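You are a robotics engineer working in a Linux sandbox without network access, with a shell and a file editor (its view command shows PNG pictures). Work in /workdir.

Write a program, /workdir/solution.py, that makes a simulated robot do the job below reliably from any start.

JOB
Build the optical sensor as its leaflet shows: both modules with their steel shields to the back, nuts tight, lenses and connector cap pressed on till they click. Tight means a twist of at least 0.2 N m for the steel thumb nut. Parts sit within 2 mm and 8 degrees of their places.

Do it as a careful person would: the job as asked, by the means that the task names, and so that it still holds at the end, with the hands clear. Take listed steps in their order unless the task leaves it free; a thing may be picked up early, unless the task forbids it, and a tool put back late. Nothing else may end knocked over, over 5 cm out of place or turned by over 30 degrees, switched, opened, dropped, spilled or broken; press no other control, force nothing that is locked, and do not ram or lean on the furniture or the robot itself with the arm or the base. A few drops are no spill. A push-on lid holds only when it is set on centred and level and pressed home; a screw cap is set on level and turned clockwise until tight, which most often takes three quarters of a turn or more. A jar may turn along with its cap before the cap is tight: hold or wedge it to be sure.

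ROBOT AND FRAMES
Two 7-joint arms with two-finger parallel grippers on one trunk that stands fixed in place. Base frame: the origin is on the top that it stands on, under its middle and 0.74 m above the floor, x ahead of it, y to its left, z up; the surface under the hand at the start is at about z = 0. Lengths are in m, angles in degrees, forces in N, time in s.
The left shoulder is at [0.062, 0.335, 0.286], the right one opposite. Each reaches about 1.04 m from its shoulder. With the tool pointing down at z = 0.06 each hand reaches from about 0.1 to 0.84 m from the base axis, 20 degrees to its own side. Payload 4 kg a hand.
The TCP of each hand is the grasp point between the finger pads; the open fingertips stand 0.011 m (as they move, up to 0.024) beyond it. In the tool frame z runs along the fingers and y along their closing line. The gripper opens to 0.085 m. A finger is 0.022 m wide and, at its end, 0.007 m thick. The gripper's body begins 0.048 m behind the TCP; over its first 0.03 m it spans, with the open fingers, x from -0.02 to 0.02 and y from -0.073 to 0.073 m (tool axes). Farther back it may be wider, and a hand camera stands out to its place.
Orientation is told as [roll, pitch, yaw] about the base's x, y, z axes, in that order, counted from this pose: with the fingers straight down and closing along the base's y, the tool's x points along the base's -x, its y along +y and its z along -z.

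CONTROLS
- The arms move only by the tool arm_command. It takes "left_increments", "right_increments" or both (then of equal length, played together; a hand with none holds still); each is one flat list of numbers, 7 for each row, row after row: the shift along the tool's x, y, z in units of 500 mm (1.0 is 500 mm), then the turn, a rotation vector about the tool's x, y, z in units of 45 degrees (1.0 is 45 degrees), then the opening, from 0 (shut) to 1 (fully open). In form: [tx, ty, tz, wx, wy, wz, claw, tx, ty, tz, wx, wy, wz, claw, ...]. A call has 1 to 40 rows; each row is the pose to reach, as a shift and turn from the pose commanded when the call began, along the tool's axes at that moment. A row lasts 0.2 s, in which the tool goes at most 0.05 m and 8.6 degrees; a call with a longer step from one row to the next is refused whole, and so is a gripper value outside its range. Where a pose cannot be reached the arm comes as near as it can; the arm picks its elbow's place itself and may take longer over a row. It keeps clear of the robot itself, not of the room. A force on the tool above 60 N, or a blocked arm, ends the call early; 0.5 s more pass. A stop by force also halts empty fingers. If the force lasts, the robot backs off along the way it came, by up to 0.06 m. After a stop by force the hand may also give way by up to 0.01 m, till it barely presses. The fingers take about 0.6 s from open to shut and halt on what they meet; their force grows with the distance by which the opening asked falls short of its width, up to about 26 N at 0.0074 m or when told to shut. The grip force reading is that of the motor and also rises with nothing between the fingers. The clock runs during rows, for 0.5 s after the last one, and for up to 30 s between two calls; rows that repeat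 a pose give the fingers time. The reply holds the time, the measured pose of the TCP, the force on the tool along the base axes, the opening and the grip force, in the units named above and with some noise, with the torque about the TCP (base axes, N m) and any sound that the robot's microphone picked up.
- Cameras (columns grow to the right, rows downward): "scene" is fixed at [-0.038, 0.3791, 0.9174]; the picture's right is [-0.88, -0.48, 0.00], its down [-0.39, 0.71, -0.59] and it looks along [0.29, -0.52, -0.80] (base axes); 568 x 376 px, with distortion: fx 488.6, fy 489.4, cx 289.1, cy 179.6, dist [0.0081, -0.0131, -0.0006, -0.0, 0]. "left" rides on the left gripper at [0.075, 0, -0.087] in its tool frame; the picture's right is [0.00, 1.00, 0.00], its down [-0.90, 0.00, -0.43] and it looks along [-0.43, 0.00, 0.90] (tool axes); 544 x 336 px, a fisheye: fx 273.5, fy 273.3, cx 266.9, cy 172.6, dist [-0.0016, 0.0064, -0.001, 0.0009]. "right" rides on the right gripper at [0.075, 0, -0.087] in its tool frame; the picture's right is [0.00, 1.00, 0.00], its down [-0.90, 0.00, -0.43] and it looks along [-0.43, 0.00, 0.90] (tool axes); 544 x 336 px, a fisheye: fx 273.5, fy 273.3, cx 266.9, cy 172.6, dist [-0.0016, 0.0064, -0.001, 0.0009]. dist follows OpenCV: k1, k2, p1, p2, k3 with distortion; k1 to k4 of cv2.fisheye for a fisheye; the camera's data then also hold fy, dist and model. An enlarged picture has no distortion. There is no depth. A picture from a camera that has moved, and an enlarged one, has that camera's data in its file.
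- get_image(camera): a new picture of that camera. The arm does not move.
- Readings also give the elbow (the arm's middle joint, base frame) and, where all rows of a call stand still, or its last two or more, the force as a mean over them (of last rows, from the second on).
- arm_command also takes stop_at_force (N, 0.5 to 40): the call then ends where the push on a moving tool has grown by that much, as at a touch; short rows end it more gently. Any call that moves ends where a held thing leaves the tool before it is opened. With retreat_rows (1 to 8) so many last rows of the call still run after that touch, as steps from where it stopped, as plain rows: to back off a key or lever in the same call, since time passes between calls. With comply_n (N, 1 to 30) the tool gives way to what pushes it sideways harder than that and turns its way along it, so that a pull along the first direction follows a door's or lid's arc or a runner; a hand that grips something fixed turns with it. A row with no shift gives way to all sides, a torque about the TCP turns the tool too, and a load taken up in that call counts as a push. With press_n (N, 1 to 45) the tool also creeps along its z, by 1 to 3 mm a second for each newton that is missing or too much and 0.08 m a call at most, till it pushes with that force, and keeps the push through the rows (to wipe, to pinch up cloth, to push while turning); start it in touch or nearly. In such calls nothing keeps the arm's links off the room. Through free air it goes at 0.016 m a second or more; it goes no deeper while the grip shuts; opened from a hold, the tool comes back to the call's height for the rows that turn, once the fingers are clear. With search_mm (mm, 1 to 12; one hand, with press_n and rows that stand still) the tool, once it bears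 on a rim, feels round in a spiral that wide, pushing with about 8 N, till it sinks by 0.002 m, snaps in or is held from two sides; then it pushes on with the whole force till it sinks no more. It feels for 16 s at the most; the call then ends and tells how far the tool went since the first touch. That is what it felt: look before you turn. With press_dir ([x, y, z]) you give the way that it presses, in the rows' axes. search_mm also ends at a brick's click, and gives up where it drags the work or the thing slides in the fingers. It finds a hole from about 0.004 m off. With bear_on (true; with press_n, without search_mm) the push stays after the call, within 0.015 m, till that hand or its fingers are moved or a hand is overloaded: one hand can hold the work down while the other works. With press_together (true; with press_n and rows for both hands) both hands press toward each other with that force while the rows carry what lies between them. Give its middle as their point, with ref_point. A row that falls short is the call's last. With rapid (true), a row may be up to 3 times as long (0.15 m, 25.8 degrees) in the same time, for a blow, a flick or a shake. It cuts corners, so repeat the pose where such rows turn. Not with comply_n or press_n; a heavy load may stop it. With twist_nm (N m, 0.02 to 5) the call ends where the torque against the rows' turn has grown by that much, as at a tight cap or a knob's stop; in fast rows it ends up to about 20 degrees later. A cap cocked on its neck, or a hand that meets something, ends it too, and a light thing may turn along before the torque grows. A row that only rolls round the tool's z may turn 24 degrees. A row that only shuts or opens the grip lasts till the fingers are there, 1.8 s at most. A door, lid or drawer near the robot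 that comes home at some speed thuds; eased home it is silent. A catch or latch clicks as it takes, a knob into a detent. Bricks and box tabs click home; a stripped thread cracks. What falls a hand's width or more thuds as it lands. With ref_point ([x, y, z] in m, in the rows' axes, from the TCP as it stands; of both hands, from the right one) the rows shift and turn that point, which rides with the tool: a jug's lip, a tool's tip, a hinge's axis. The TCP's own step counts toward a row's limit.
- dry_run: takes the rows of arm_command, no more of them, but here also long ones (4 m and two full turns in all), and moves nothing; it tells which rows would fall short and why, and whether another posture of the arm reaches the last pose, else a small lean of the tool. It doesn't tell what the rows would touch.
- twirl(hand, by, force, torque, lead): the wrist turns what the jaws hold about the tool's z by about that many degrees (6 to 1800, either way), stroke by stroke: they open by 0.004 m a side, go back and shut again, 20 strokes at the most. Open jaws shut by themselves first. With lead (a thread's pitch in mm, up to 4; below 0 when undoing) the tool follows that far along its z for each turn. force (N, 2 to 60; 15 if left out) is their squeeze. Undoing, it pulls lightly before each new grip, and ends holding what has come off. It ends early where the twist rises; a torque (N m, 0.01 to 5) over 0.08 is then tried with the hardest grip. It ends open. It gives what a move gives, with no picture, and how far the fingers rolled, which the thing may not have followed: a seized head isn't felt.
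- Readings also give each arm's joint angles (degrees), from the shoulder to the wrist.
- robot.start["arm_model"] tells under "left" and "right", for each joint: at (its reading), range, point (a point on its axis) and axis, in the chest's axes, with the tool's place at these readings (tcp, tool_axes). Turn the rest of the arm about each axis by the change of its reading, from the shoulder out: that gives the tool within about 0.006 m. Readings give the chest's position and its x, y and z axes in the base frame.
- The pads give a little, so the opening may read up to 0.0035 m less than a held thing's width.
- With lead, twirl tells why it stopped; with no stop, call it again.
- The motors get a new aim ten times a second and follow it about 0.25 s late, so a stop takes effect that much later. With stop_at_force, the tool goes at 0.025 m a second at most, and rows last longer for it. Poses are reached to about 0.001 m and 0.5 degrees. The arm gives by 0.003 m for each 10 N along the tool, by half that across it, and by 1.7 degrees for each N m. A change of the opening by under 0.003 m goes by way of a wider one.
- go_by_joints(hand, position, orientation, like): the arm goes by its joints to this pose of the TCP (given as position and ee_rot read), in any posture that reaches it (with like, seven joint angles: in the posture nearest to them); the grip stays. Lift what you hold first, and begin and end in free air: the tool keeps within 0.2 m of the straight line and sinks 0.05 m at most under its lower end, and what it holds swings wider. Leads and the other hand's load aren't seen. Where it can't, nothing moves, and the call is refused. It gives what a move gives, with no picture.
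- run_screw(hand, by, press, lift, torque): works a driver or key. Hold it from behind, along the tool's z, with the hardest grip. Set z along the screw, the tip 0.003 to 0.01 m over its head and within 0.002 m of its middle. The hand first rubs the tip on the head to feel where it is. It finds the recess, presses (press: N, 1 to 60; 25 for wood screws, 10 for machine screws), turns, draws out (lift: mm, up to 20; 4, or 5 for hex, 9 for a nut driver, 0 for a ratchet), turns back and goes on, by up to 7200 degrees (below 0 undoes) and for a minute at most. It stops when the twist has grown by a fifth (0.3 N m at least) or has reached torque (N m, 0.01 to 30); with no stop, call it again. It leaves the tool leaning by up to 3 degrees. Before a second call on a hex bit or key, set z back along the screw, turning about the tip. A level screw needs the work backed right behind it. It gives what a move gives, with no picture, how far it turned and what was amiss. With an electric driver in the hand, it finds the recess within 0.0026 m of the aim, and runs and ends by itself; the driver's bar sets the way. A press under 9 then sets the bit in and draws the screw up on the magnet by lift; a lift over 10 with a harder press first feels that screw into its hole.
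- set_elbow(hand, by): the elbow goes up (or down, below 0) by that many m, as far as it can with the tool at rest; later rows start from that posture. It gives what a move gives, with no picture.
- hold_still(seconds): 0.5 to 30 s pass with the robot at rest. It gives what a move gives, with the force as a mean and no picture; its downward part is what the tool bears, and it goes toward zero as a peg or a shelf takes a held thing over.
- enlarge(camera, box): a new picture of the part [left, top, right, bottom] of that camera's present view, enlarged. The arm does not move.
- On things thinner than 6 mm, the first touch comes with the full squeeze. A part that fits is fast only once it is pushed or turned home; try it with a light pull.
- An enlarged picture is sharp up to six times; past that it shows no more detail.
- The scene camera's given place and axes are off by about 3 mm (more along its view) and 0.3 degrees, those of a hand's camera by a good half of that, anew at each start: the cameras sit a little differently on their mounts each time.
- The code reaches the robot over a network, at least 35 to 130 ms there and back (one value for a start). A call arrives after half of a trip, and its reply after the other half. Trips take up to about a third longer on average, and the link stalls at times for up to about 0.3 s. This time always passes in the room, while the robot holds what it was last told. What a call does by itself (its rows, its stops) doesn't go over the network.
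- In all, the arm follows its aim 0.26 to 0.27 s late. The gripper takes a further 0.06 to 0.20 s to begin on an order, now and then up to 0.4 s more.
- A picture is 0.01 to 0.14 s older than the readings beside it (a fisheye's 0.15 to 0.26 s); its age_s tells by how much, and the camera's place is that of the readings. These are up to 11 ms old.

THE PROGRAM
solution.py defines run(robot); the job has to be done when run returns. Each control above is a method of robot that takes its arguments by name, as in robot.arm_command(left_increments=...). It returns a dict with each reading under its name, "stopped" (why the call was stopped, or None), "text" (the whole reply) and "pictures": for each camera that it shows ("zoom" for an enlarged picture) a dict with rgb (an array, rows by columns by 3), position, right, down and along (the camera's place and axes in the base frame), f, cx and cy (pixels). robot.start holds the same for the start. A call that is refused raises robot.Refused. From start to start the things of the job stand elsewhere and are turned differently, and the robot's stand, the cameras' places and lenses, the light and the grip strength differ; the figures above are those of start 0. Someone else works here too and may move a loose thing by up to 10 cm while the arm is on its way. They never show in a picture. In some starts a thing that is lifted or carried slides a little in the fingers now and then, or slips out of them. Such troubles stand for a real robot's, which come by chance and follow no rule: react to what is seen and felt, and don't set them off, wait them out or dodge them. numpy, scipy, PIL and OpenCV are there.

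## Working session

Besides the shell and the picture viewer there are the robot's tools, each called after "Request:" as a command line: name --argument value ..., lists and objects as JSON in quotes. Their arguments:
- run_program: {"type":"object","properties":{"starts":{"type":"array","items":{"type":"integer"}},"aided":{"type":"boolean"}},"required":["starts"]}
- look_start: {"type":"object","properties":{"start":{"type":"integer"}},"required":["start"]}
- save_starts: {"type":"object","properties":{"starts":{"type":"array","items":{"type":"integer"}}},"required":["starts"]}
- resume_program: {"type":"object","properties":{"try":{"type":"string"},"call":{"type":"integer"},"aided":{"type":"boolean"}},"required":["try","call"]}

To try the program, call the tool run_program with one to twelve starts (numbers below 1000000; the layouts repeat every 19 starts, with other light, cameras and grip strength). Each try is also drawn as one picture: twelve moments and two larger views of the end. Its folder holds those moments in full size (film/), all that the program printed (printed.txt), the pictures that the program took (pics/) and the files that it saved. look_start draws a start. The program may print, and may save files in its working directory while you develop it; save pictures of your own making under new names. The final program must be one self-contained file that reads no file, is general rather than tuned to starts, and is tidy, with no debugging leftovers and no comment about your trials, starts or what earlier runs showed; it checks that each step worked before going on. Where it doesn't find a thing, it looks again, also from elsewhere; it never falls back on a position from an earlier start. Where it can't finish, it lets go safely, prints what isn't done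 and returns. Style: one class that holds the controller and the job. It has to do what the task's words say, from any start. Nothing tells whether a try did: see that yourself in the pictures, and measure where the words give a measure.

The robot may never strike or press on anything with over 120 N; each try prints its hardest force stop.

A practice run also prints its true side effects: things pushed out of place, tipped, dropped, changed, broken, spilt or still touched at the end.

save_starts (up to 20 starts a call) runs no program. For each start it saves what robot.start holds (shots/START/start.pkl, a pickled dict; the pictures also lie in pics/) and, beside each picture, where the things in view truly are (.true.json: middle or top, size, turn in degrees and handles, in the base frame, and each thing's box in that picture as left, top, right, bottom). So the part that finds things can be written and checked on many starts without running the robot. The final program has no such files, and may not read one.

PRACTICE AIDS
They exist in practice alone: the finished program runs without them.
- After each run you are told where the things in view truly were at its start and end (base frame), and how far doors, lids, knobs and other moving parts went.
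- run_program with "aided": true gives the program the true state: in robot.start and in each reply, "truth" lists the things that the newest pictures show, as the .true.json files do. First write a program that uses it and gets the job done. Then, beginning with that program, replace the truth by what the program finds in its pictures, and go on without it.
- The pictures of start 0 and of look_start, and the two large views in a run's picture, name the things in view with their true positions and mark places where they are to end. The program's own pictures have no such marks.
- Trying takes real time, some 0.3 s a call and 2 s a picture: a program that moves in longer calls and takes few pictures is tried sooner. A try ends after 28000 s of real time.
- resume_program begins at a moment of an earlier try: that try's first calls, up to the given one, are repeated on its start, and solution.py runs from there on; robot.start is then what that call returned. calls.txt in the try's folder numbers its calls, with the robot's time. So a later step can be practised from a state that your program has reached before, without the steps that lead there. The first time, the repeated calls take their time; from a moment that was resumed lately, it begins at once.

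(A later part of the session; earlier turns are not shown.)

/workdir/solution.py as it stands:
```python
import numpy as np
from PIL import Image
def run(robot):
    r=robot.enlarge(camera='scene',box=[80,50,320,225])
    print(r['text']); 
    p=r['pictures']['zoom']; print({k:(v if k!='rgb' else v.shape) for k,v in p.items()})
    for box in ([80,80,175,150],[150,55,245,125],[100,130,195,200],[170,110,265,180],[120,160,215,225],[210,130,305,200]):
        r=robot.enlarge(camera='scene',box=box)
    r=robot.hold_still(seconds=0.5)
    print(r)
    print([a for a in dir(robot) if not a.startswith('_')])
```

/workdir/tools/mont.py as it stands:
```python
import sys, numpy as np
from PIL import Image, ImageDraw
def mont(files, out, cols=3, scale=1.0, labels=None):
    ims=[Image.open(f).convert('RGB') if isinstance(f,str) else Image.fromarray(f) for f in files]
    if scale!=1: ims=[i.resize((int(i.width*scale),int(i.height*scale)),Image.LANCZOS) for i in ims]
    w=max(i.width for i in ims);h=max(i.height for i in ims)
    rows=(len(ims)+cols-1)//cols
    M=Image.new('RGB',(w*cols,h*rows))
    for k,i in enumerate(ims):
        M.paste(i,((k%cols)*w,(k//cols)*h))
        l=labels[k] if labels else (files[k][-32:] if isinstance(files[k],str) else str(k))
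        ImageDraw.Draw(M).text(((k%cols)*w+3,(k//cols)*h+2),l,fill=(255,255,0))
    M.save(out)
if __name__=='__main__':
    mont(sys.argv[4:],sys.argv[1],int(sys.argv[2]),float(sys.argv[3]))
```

View /workdir/out/m1.png

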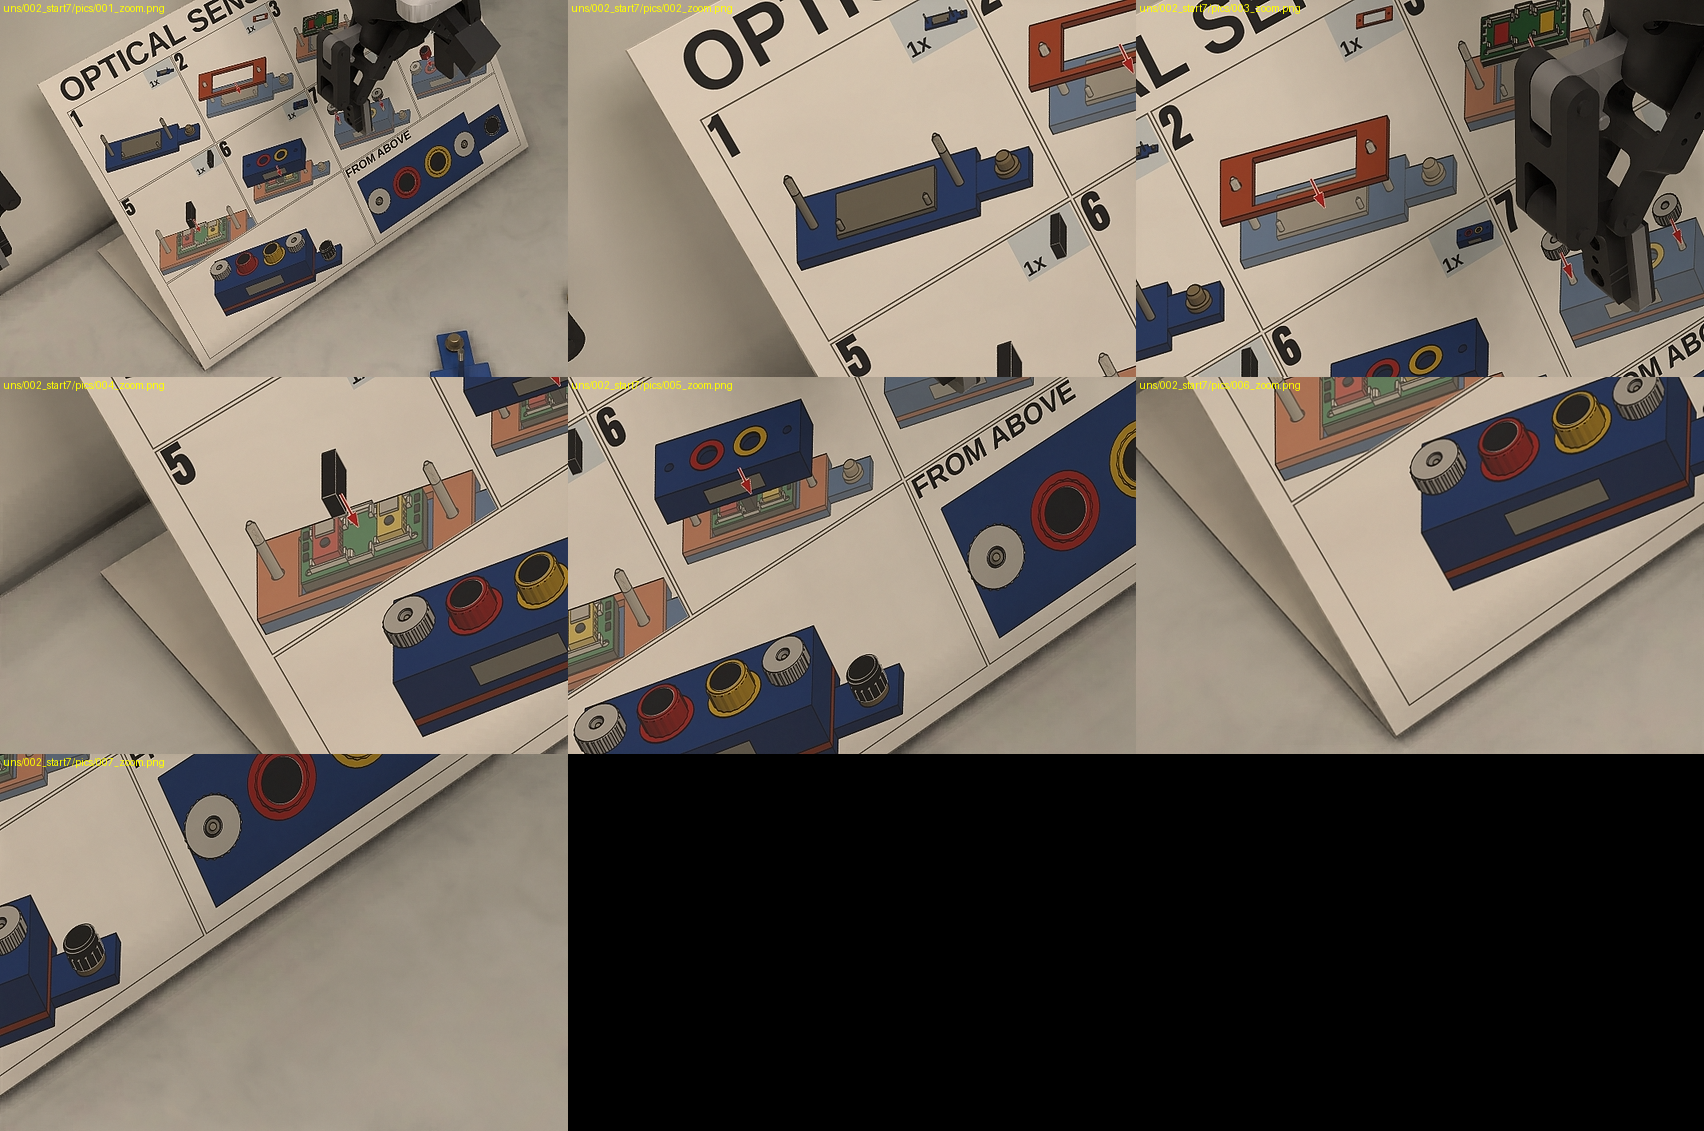

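View /workdir/runs/002_start7/film.png

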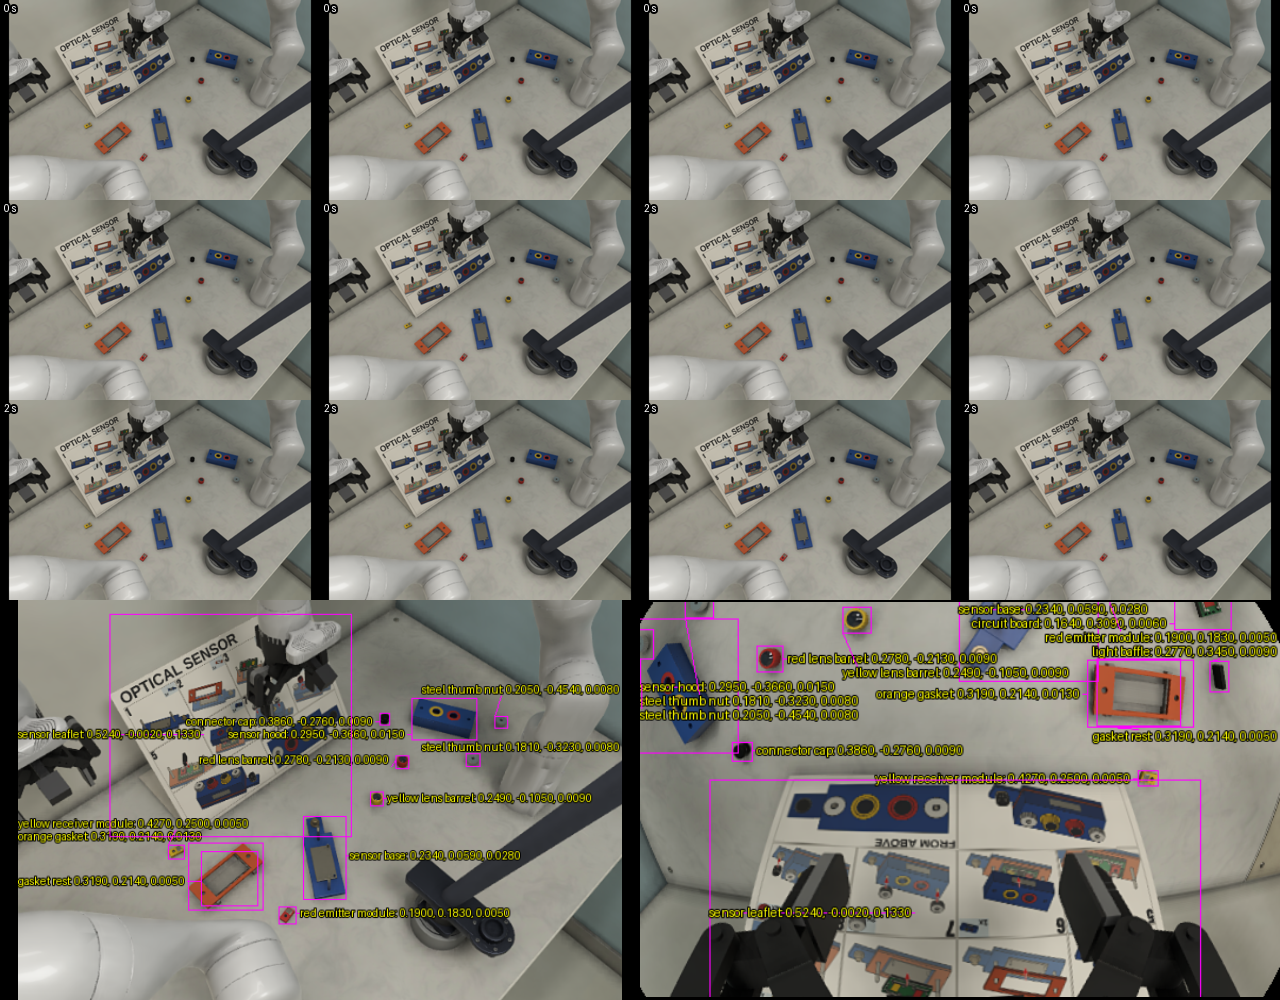

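```bash
cd /workdir; mkdir -p dev; cat > dev/base.py <<'E'
import numpy as np, cv2, pickle, time, os
from scipy.spatial.transform import Rotation as Rot
R0=np.diag([-1.,1,-1])
def rpy(r,p,y): return Rot.from_euler('xyz',[r,p,y],degrees=True).as_matrix()@R0
def down(yaw): return rpy(0,0,yaw)
def project(pic,P):
    P=np.asarray(P,float).reshape(-1,3)-pic['position']
    c=np.stack([P@pic['right'],P@pic['down'],P@pic['along']],1)
    if pic.get('model')=='fisheye':
        r=np.hypot(c[:,0],c[:,1]); th=np.arctan2(r,c[:,2]); k=pic['dist']
        d=th*(1+k[0]*th**2+k[1]*th**4+k[2]*th**6+k[3]*th**8)/np.maximum(r,1e-9)
        x,y=c[:,0]*d,c[:,1]*d
    else:
        x,y=c[:,0]/c[:,2],c[:,1]/c[:,2]
        if 'dist' in pic:
            k=pic['dist']; r2=x*x+y*y; g=1+k[0]*r2+k[1]*r2*r2+k[4]*r2**3
            x,y=x*g+2*k[2]*x*y+k[3]*(r2+2*x*x),y*g+k[2]*(r2+2*y*y)+2*k[3]*x*y
    return np.stack([x*pic['f']+pic['cx'],y*pic.get('fy',pic['f'])+pic['cy']],1)
class Ex:
    def __init__(s,robot):
        s.r=robot; s.last=robot.start; s.grip={'left':1.,'right':1.}; s.log=[]
        s.lens={h:dict(robot.start['pictures'][h]) for h in ('left','right') if h in robot.start.get('pictures',{})}
        s.truth={}
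        s.upd(robot.start)
    def upd(s,rep):
        if 'left_position' in rep: s.last=rep
        for t in rep.get('truth',[]) if isinstance(rep.get('truth',[]),list) else rep['truth']['things']:
            n=t['name']
            if 'nut' in n:
                n='nut0' if 'nut0' not in s.truth or np.linalg.norm(np.subtract(s.truth['nut0']['centre'],t['centre']))<0.02 else 'nut1'
            s.truth[n]=t
        return rep
    def pose(s,h): return np.array(s.last[h+'_position']),rpy(*s.last[h+'_ee_rot'])
    def rows(s,h,p,R,grip=None,step=0.045,ang=8.):
        p0,Ra=s.pose(h); d=Ra.T@(np.asarray(p)-p0); w=Rot.from_matrix(Ra.T@R).as_rotvec()
        n=max(1,int(np.ceil(max(np.linalg.norm(d)/step,np.degrees(np.linalg.norm(w))/ang))))
        g=s.grip[h] if grip is None else grip
        return [[*(d*k/n/0.5),*(np.degrees(w)*k/n/45),g] for k in range(1,n+1)]
    def move(s,h,p,R,grip=None,step=0.045,ang=8.,hold=0,**kw):
        rows=s.rows(h,p,R,grip,step,ang); rows+= [rows[-1]]*hold
        s.grip[h]=rows[-1][-1]
        rep=s.upd(s.r.arm_command(**{h+'_increments':[float(v) for r in rows[:40] for v in r]},**kw))
        if len(rows)>40 and not rep['stopped']: return s.move(h,p,R,grip,step,ang,hold,**kw)
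        return rep
    def cam(s,h):
        p,R=s.pose(h); c=dict(s.lens[h]); a=np.radians(25.5)
        c.update(position=p+R@[0.075,0,-0.087],right=R@[0,1,0],down=R@[-np.cos(a),0,-np.sin(a)],along=R@[-np.sin(a),0,np.cos(a)])
        return c
    def zoom(s,h,P,rad,tag=''):
        c=s.cam(h); uv=project(c,P)[0]; H,W=c['rgb'].shape[:2]
        hh=max(rad/np.linalg.norm(P-c['position'])*c['f'],H/12); ww=hh*W/H
        u=np.clip(uv[0],ww,W-ww); v=np.clip(uv[1],hh,H-hh)
        rep=s.r.enlarge(camera=h,box=[int(u-ww),int(v-hh),int(u+ww),int(v+hh)]); s.upd(rep)
        z=rep['pictures']['zoom']; s.log.append(dict(tag=tag,hand=h,pic=z,pose=s.pose(h),joints=s.last[h+'_joint angles'],truth=rep.get('truth')))
        return rep
    def save(s,name): pickle.dump(s.log,open(name,'wb'))
E
cat > dev/e1.py <<'E'
def run(robot):
    print(os.getcwd(), os.listdir('.'))
    e=Ex(robot); print(robot.start.get('truth'))
    t=time.time()
    rep=e.move('left',[0.3,0.45,0.3],down(0)); print(time.time()-t, rep['text'], rep['pictures'].keys())
    # leaflet with the right hand
    L=np.array(e.truth['sensor leaflet']['centre'])
    e.move('right',[0.3,0.0,0.30],down(0))
    e.move('right',[0.33,0.0,0.28],rpy(0,-20,0))
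    rep=robot.get_image(camera='right'); print(rep.keys(),rep['text'])
    e.move('right',[0.3,-0.3,0.30],down(0))
    for box in ([80,50,320,225],[160,60,255,123],[205,40,300,103],[190,90,285,153],[230,70,325,133],[215,90,310,153]):
        r=robot.enlarge(camera='scene',box=box)
    for n in ['sensor base','orange gasket','circuit board','light baffle','red emitter module','sensor hood','red lens barrel','nut0','connector cap']:
        T=e.truth[n]; c=np.array(T['centre']); h='right' if c[1]<0.1 else 'left'
        if h=='left': e.move('right',[0.3,-0.3,0.25],down(0))
        else: e.move('left',[0.3,0.45,0.25],down(0))
        big=max(T['size'])
        z=0.05+big*0.4
        e.move(h,[c[0],c[1],0.2],down(0))
        rep=e.move(h,[c[0],c[1],z],down(0)); print(n,rep[h+'_position'],[c[0],c[1],z],rep['stopped'])
        t=time.time(); rep=e.zoom(h,c,big*0.55,n); print(time.time()-t,rep['text'],{k:v for k,v in rep['pictures']['zoom'].items() if k!='rgb'})
        e.move(h,[c[0],c[1],0.2],down(0))
    e.save('e1.pkl')
E
cat dev/base.py dev/e1.py > solution.py
```

```text
(no output)
```

Request:
run_program --starts '[7]' --aided true

```text
start 7: the program ran to its end; ended at 60 s after 56 calls; force stops 0; side effects: none; picture: runs/004_start7/film.png
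truly, at the start (base frame, m): sensor base middle [0.234, 0.059, 0.028], turned -32.0 degrees; orange gasket middle [0.319, 0.214, 0.013], turned -88.0 degrees; circuit board middle [0.164, 0.309, 0.006], turned -154.0 degrees; light baffle middle [0.277, 0.345, 0.009], turned 112.0 degrees; sensor hood middle [0.295, -0.366, 0.015], turned 28.0 degrees; red emitter module middle [0.19, 0.183, 0.005], turned -168.0 degrees; yellow receiver module middle [0.427, 0.25, 0.005], turned 170.0 degrees; red lens barrel middle [0.278, -0.213, 0.009], turned 15.0 degrees; steel thumb nut middle [0.181, -0.323, 0.008], turned -173.0 degrees; yellow lens barrel middle [0.249, -0.105, 0.009], turned -9.0 degrees; steel thumb nut middle [0.205, -0.454, 0.008], turned 121.0 degrees; connector cap middle [0.386, -0.276, 0.009], turned 164.0 degrees; sensor leaflet middle [0.524, -0.002, 0.133], turned -91.0 degrees; gasket rest middle [0.319, 0.214, 0.005], turned -88.0 degrees
truly, at the end (base frame, m): sensor base middle [0.234, 0.059, 0.028], turned -32.0 degrees; orange gasket middle [0.319, 0.214, 0.013], turned -88.0 degrees; circuit board middle [0.164, 0.309, 0.006], turned -154.0 degrees; light baffle middle [0.277, 0.345, 0.009], turned 112.0 degrees; sensor hood middle [0.295, -0.366, 0.015], turned 28.0 degrees; red emitter module middle [0.19, 0.183, 0.005], turned -168.0 degrees; yellow receiver module middle [0.427, 0.25, 0.005], turned 170.0 degrees; red lens barrel middle [0.278, -0.213, 0.009], turned 15.0 degrees; steel thumb nut middle [0.181, -0.323, 0.008], turned -173.0 degrees; yellow lens barrel middle [0.249, -0.105, 0.009], turned -9.0 degrees; steel thumb nut middle [0.205, -0.454, 0.008], turned 121.0 degrees; connector cap middle [0.386, -0.276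, 0.009], turned 164.0 degrees; gasket rest middle [0.319, 0.214, 0.005], turned -88.0 degrees; sensor leaflet middle [0.524, -0.002, 0.133], turned -91.0 degrees
 0.4302]), 'along': array([ 0.4301,  0.0147, -0.9027]), 'f': 1081.7, 'cx': 162.5, 'cy': 653.9, 'age_s': 0.188}
light baffle [0.2324, 0.3041, 0.1556] [np.float64(0.277), np.float64(0.345), 0.0632] None
0.9899318218231201 5.77 times; it has an f, cx and cy of its own {'position': array([0.1573, 0.3006, 0.2422]), 'right': array([-0.0093,  0.9997,  0.024 ]), 'down': array([ 0.9033, -0.0018,  0.4291]), 'along': array([ 0.429 ,  0.0257, -0.903 ]), 'f': 1579.3, 'cx': 45.5, 'cy': 227.2, 'age_s': 0.195}
red emitter module [0.1901, 0.1822, 0.131] [np.float64(0.19), np.float64(0.183), 0.0604] None
0.956371545791626 5.90 times; it has an f, cx and cy of its own {'position': array([0.1154, 0.1822, 0.218 ]), 'right': array([-6.0e-04,  1.0e+00, -3.1e-03]), 'down': array([0.9038, 0.0018, 0.428 ]), 'along': array([ 0.428 , -0.0025, -0.9038]), 'f': 1612.6, 'cx': 265.3, 'cy': 450.5, 'age_s': 0.201}
sensor hood [0.2945, -0.3662, 0.102] [np.float64(0.295), np.float64(-0.366), 0.10120000000000001] None
1.0258471965789795 1.36 times; it has an f, cx and cy of its own {'position': array([ 0.2191, -0.3651,  0.1892]), 'right': array([-0.002 ,  1.    , -0.0049]), 'down': array([0.9025, 0.0039, 0.4306]), 'along': array([ 0.4306, -0.0036, -0.9025]), 'f': 371.5, 'cx': 271.6, 'cy': 290.3, 'age_s': 0.203}
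red lens barrel [0.2795, -0.2125, 0.0592] [np.float64(0.278), np.float64(-0.213), 0.0596] None
1.0465891361236572 5.88 times; it has an f, cx and cy of its own {'position': array([ 0.2043, -0.2121,  0.1465]), 'right': array([-7.e-04,  1.e+00,  4.e-03]), 'down': array([ 0.9045, -0.001 ,  0.4265]), 'along': array([ 0.4265,  0.004 , -0.9045]), 'f': 1608.1, 'cx': 280.6, 'cy': 197.4, 'age_s': 0.209}
nut0 [0.2006, -0.3018, 0.1988] [np.float64(0.181), np.float64(-0.323), 0.060000000000000005] None
0.9280984401702881 5.70 times; it has an f, cx and cy of its own {'position': array([ 0.1251, -0.3013,  0.2855]), 'right': array([-0.0017,  1.    , -0.0018]), 'down': array([0.9019, 0.0023, 0.432 ]), 'along': array([ 4.320e-01, -8.000e-04, -9.019e-01]), 'f': 1560.0, 'cx': 400.2, 'cy': 682.6, 'age_s': 0.182}
connector cap [0.3861, -0.276, 0.0582] [np.float64(0.386), np.float64(-0.276), 0.058] None
1.0976049900054932 5.87 times; it has an f, cx and cy of its own {'position': array([ 0.3106, -0.2754,  0.1456]), 'right': array([-0.0021,  1.    , -0.0017]), 'down': array([0.9026, 0.0027, 0.4305]), 'along': array([ 4.305e-01, -6.000e-04, -9.026e-01]), 'f': 1605.9, 'cx': 274.1, 'cy': 179.2, 'age_s': 0.199}
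```

```bash
cd /workdir; cut -c1-900 runs/004_start7/printed.txt; ls runs/004_start7 runs/004_start7/pics | grep -v json; ls; python3 tools/mont.py out/m1.png 3 1 $(ls runs/004_start7/pics/*zoom*.png | head -6);  python3 tools/mont.py out/m2.png 3 1 $(ls runs/004_start7/pics/*zoom*.png | tail -9)
```

```text
/workdir/runs/004_start7 ['.link', 'solution.py', 'printed.txt', 'pics']
[{'name': 'sensor base', 'centre': [0.234, 0.059, 0.028], 'size': [0.167, 0.056, 0.056], 'yaw': -32.0, 'tilt': 0, 'foot_top_z': [0.0, 0.056]}, {'name': 'orange gasket', 'centre': [0.319, 0.214, 0.013], 'size': [0.128, 0.056, 0.005], 'yaw': -88.0, 'tilt': 0, 'foot_top_z': [0.01, 0.015]}, {'name': 'circuit board', 'centre': [0.164, 0.309, 0.006], 'size': [0.072, 0.04, 0.012], 'yaw': -154.0, 'tilt': 0, 'foot_top_z': [0.0, 0.012]}, {'name': 'light baffle', 'centre': [0.277, 0.345, 0.009], 'size': [0.008, 0.033, 0.017], 'yaw': 112.0, 'tilt': 0, 'foot_top_z': [0.0, 0.017]}, {'name': 'sensor hood', 'centre': [0.295, -0.366, 0.015], 'size': [0.128, 0.056, 0.03], 'yaw': 28.0, 'tilt': 0, 'foot_top_z': [0.0, 0.03]}, {'name': 'red emitter module', 'centre': [0.19, 0.183, 0.005], 'size': [0.015, 0.026, 0.009], 'yaw': -168.0, 'tilt': 0, 'foot_top_z': [0.0, 0.009]}, {'name': 'yellow receiver module', '
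0.7244400978088379 t: 1.4
left_position: [0.2992, 0.4507, 0.3007]
left_ee_rot: [-0.1, -0.2, 0.0]
left_contact_force: [-0.3, 0.4, 0.1]
left_torque: [-0.02, 0.01, 0.0]
left_gripper_width: 0.085
left_finger_force: 0.1
left_joint angles: [84.6, -46.0, 57.7, 113.4, 37.6, 94.3, 146.5]
left_elbow: [0.0376, 0.6253, 0.5825]
right_position: [0.376, -0.0044, 0.2646]
right_ee_rot: [0.0, 0.0, 0.0]
right_contact_force: [0.0, -0.2, 0.3]
right_torque: [0.03, -0.01, 0.0]
right_gripper_width: 0.0855
right_finger_force: 0.0
right_joint angles: [45.6, 21.8, -0.1, 87.2, 0.0, 71.0, 134.3]
right_elbow: [0.1739, -0.2226, 0.6743]
left joints allow a turn about the tool's z of: [50.0, -360.0]
chest position: [-0.0001, 0.0001, 0.2857]
chest axes: [[1.0, 0.0001, 0.0], [-0.0001, 1.0, 0.0], [0.0, 0.0, 1.0]] dict_keys([])
dict_keys(['stopped', 'text', 'taken', 'truth', 'pictures']) taken
sensor base [0.2324, 0.0592, 0.116] [np.float64(0.234), np.float64(0.059), 0.11680000000000001] None
1.204167127609253 0.89 times; it has an f, cx and cy of its own {'position': array([0.1563, 0.06  , 0.2024]), 'right': array([-0.0042,  1.    , -0.0034]), 'down': array([0.9015, 0.0051, 0.4329]), 'along': array([ 0.4329, -0.0012, -0.9015]), 'f': 242.4, 'cx': 271.6, 'cy': 287.5, 'age_s': 0.184}
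orange gasket [0.3176, 0.2145, 0.1007] [np.float64(0.319), np.float64(0.214), 0.10120000000000001] None
1.0046820640563965 1.37 times; it has an f, cx and cy of its own {'position': array([0.2429, 0.2143, 0.1877]), 'right': array([-0.0027,  1.    , -0.0043]), 'down': array([0.9031, 0.0043, 0.4294]), 'along': array([ 0.4294, -0.0027, -0.9031]), 'f': 373.5, 'cx': 272.7, 'cy': 289.4, 'age_s': 0.198}
circuit board [0.2048, 0.2823, 0.1987] [np.float64(0.164), np.float64(0.309), 0.07880000000000001] None
1.04567289352417 3.96 times; it has an f, cx and cy of its own {'position': array([0.1298, 0.2802, 0.2854]), 'right': array([-0.0093,  0.9999,  0.0119]), 'down': array([0.9028, 0.0033, 0.4302]), 'along': array([ 0.4301,  0.0147, -0.9027]), 'f': 1081.7, 'cx': 162.5, 'cy': 653.9, 'age_s': 0.188}
light baffle [0.2324, 0.3041, 0.1556] [np.float64(0.277), np.float64(0.345), 0.0632] None
0.9899318218231201 5.77 times; it has an f, cx and cy of its own {'position': array([0.1573, 0.3006, 0.2422]), 'right': array([-0.0093,  0.9997,  0.024 ]), 'down': array([ 0.9033, -0.0018,  0.4291]), 'along': array([ 0.429 ,  0.0257, -0.903 ]), 'f': 1579.3, 'cx': 45.5, 'cy': 227.2, 'age_s': 0.195}
red emitter module [0.1901, 0.1822, 0.131] [np.float64(0.19), np.float64(0.183), 0.0604] None
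0.956371545791626 5.90 times; it has an f, cx and cy of its own {'position': array([0.1154, 0.1822, 0.218 ]), 'right': array([-6.0e-04,  1.0e+00, -3.1e-03]), 'down': array([0.9038, 0.0018, 0.428 ]), 'along': array([ 0.428 , -0.0025, -0.9038]), 'f': 1612.6, 'cx': 265.3, 'cy': 450.5, 'age_s': 0.201}
sensor hood [0.2945, -0.3662, 0.102] [np.float64(0.295), np.float64(-0.366), 0.10120000000000001] None
1.0258471965789795 1.36 times; it has an f, cx and cy of its own {'position': array([ 0.2191, -0.3651,  0.1892]), 'right': array([-0.002 ,  1.    , -0.0049]), 'down': array([0.9025, 0.0039, 0.4306]), 'along': array([ 0.4306, -0.0036, -0.9025]), 'f': 371.5, 'cx': 271.6, 'cy': 290.3, 'age_s': 0.203}
red lens barrel [0.2795, -0.2125, 0.0592] [np.float64(0.278), np.float64(-0.213), 0.0596] None
1.0465891361236572 5.88 times; it has an f, cx and cy of its own {'position': array([ 0.2043, -0.2121,  0.1465]), 'right': array([-7.e-04,  1.e+00,  4.e-03]), 'down': array([ 0.9045, -0.001 ,  0.4265]), 'along': array([ 0.4265,  0.004 , -0.9045]), 'f': 1608.1, 'cx': 280.6, 'cy': 197.4, 'age_s': 0.209}
nut0 [0.2006, -0.3018, 0.1988] [np.float64(0.181), np.float64(-0.323), 0.060000000000000005] None
0.9280984401702881 5.70 times; it has an f, cx and cy of its own {'position': array([ 0.1251, -0.3013,  0.2855]), 'right': array([-0.0017,  1.    , -0.0018]), 'down': array([0.9019, 0.0023, 0.432 ]), 'along': array([ 4.320e-01, -8.000e-04, -9.019e-01]), 'f': 1560.0, 'cx': 400.2, 'cy': 682.6, 'age_s': 0.182}
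connector cap [0.3861, -0.276, 0.0582] [np.float64(0.386), np.float64(-0.276), 0.058] None
1.0976049900054932 5.87 times; it has an f, cx and cy of its own {'position': array([ 0.3106, -0.2754,  0.1456]), 'right': array([-0.0021,  1.    , -0.0017]), 'down': array([0.9026, 0.0027, 0.4305]), 'along': array([ 4.305e-01, -6.000e-04, -9.026e-01]), 'f': 1605.9, 'cx': 274.1, 'cy': 179.2, 'age_s': 0.199}
runs/004_start7:
calls.txt
e1.pkl
film
film.png
pics
printed.txt
solution.py

runs/004_start7/pics:
000_left.png
000_right.png
000_scene.png
004_right.png
007_zoom.png
008_zoom.png
009_zoom.png
010_zoom.png
011_zoom.png
012_zoom.png
017_zoom.png
023_zoom.png
029_zoom.png
035_zoom.png
041_zoom.png
047_zoom.png
053_zoom.png
059_zoom.png
065_zoom.png
dev
out
pics
runs
shots
solution.py
start0
tools
```

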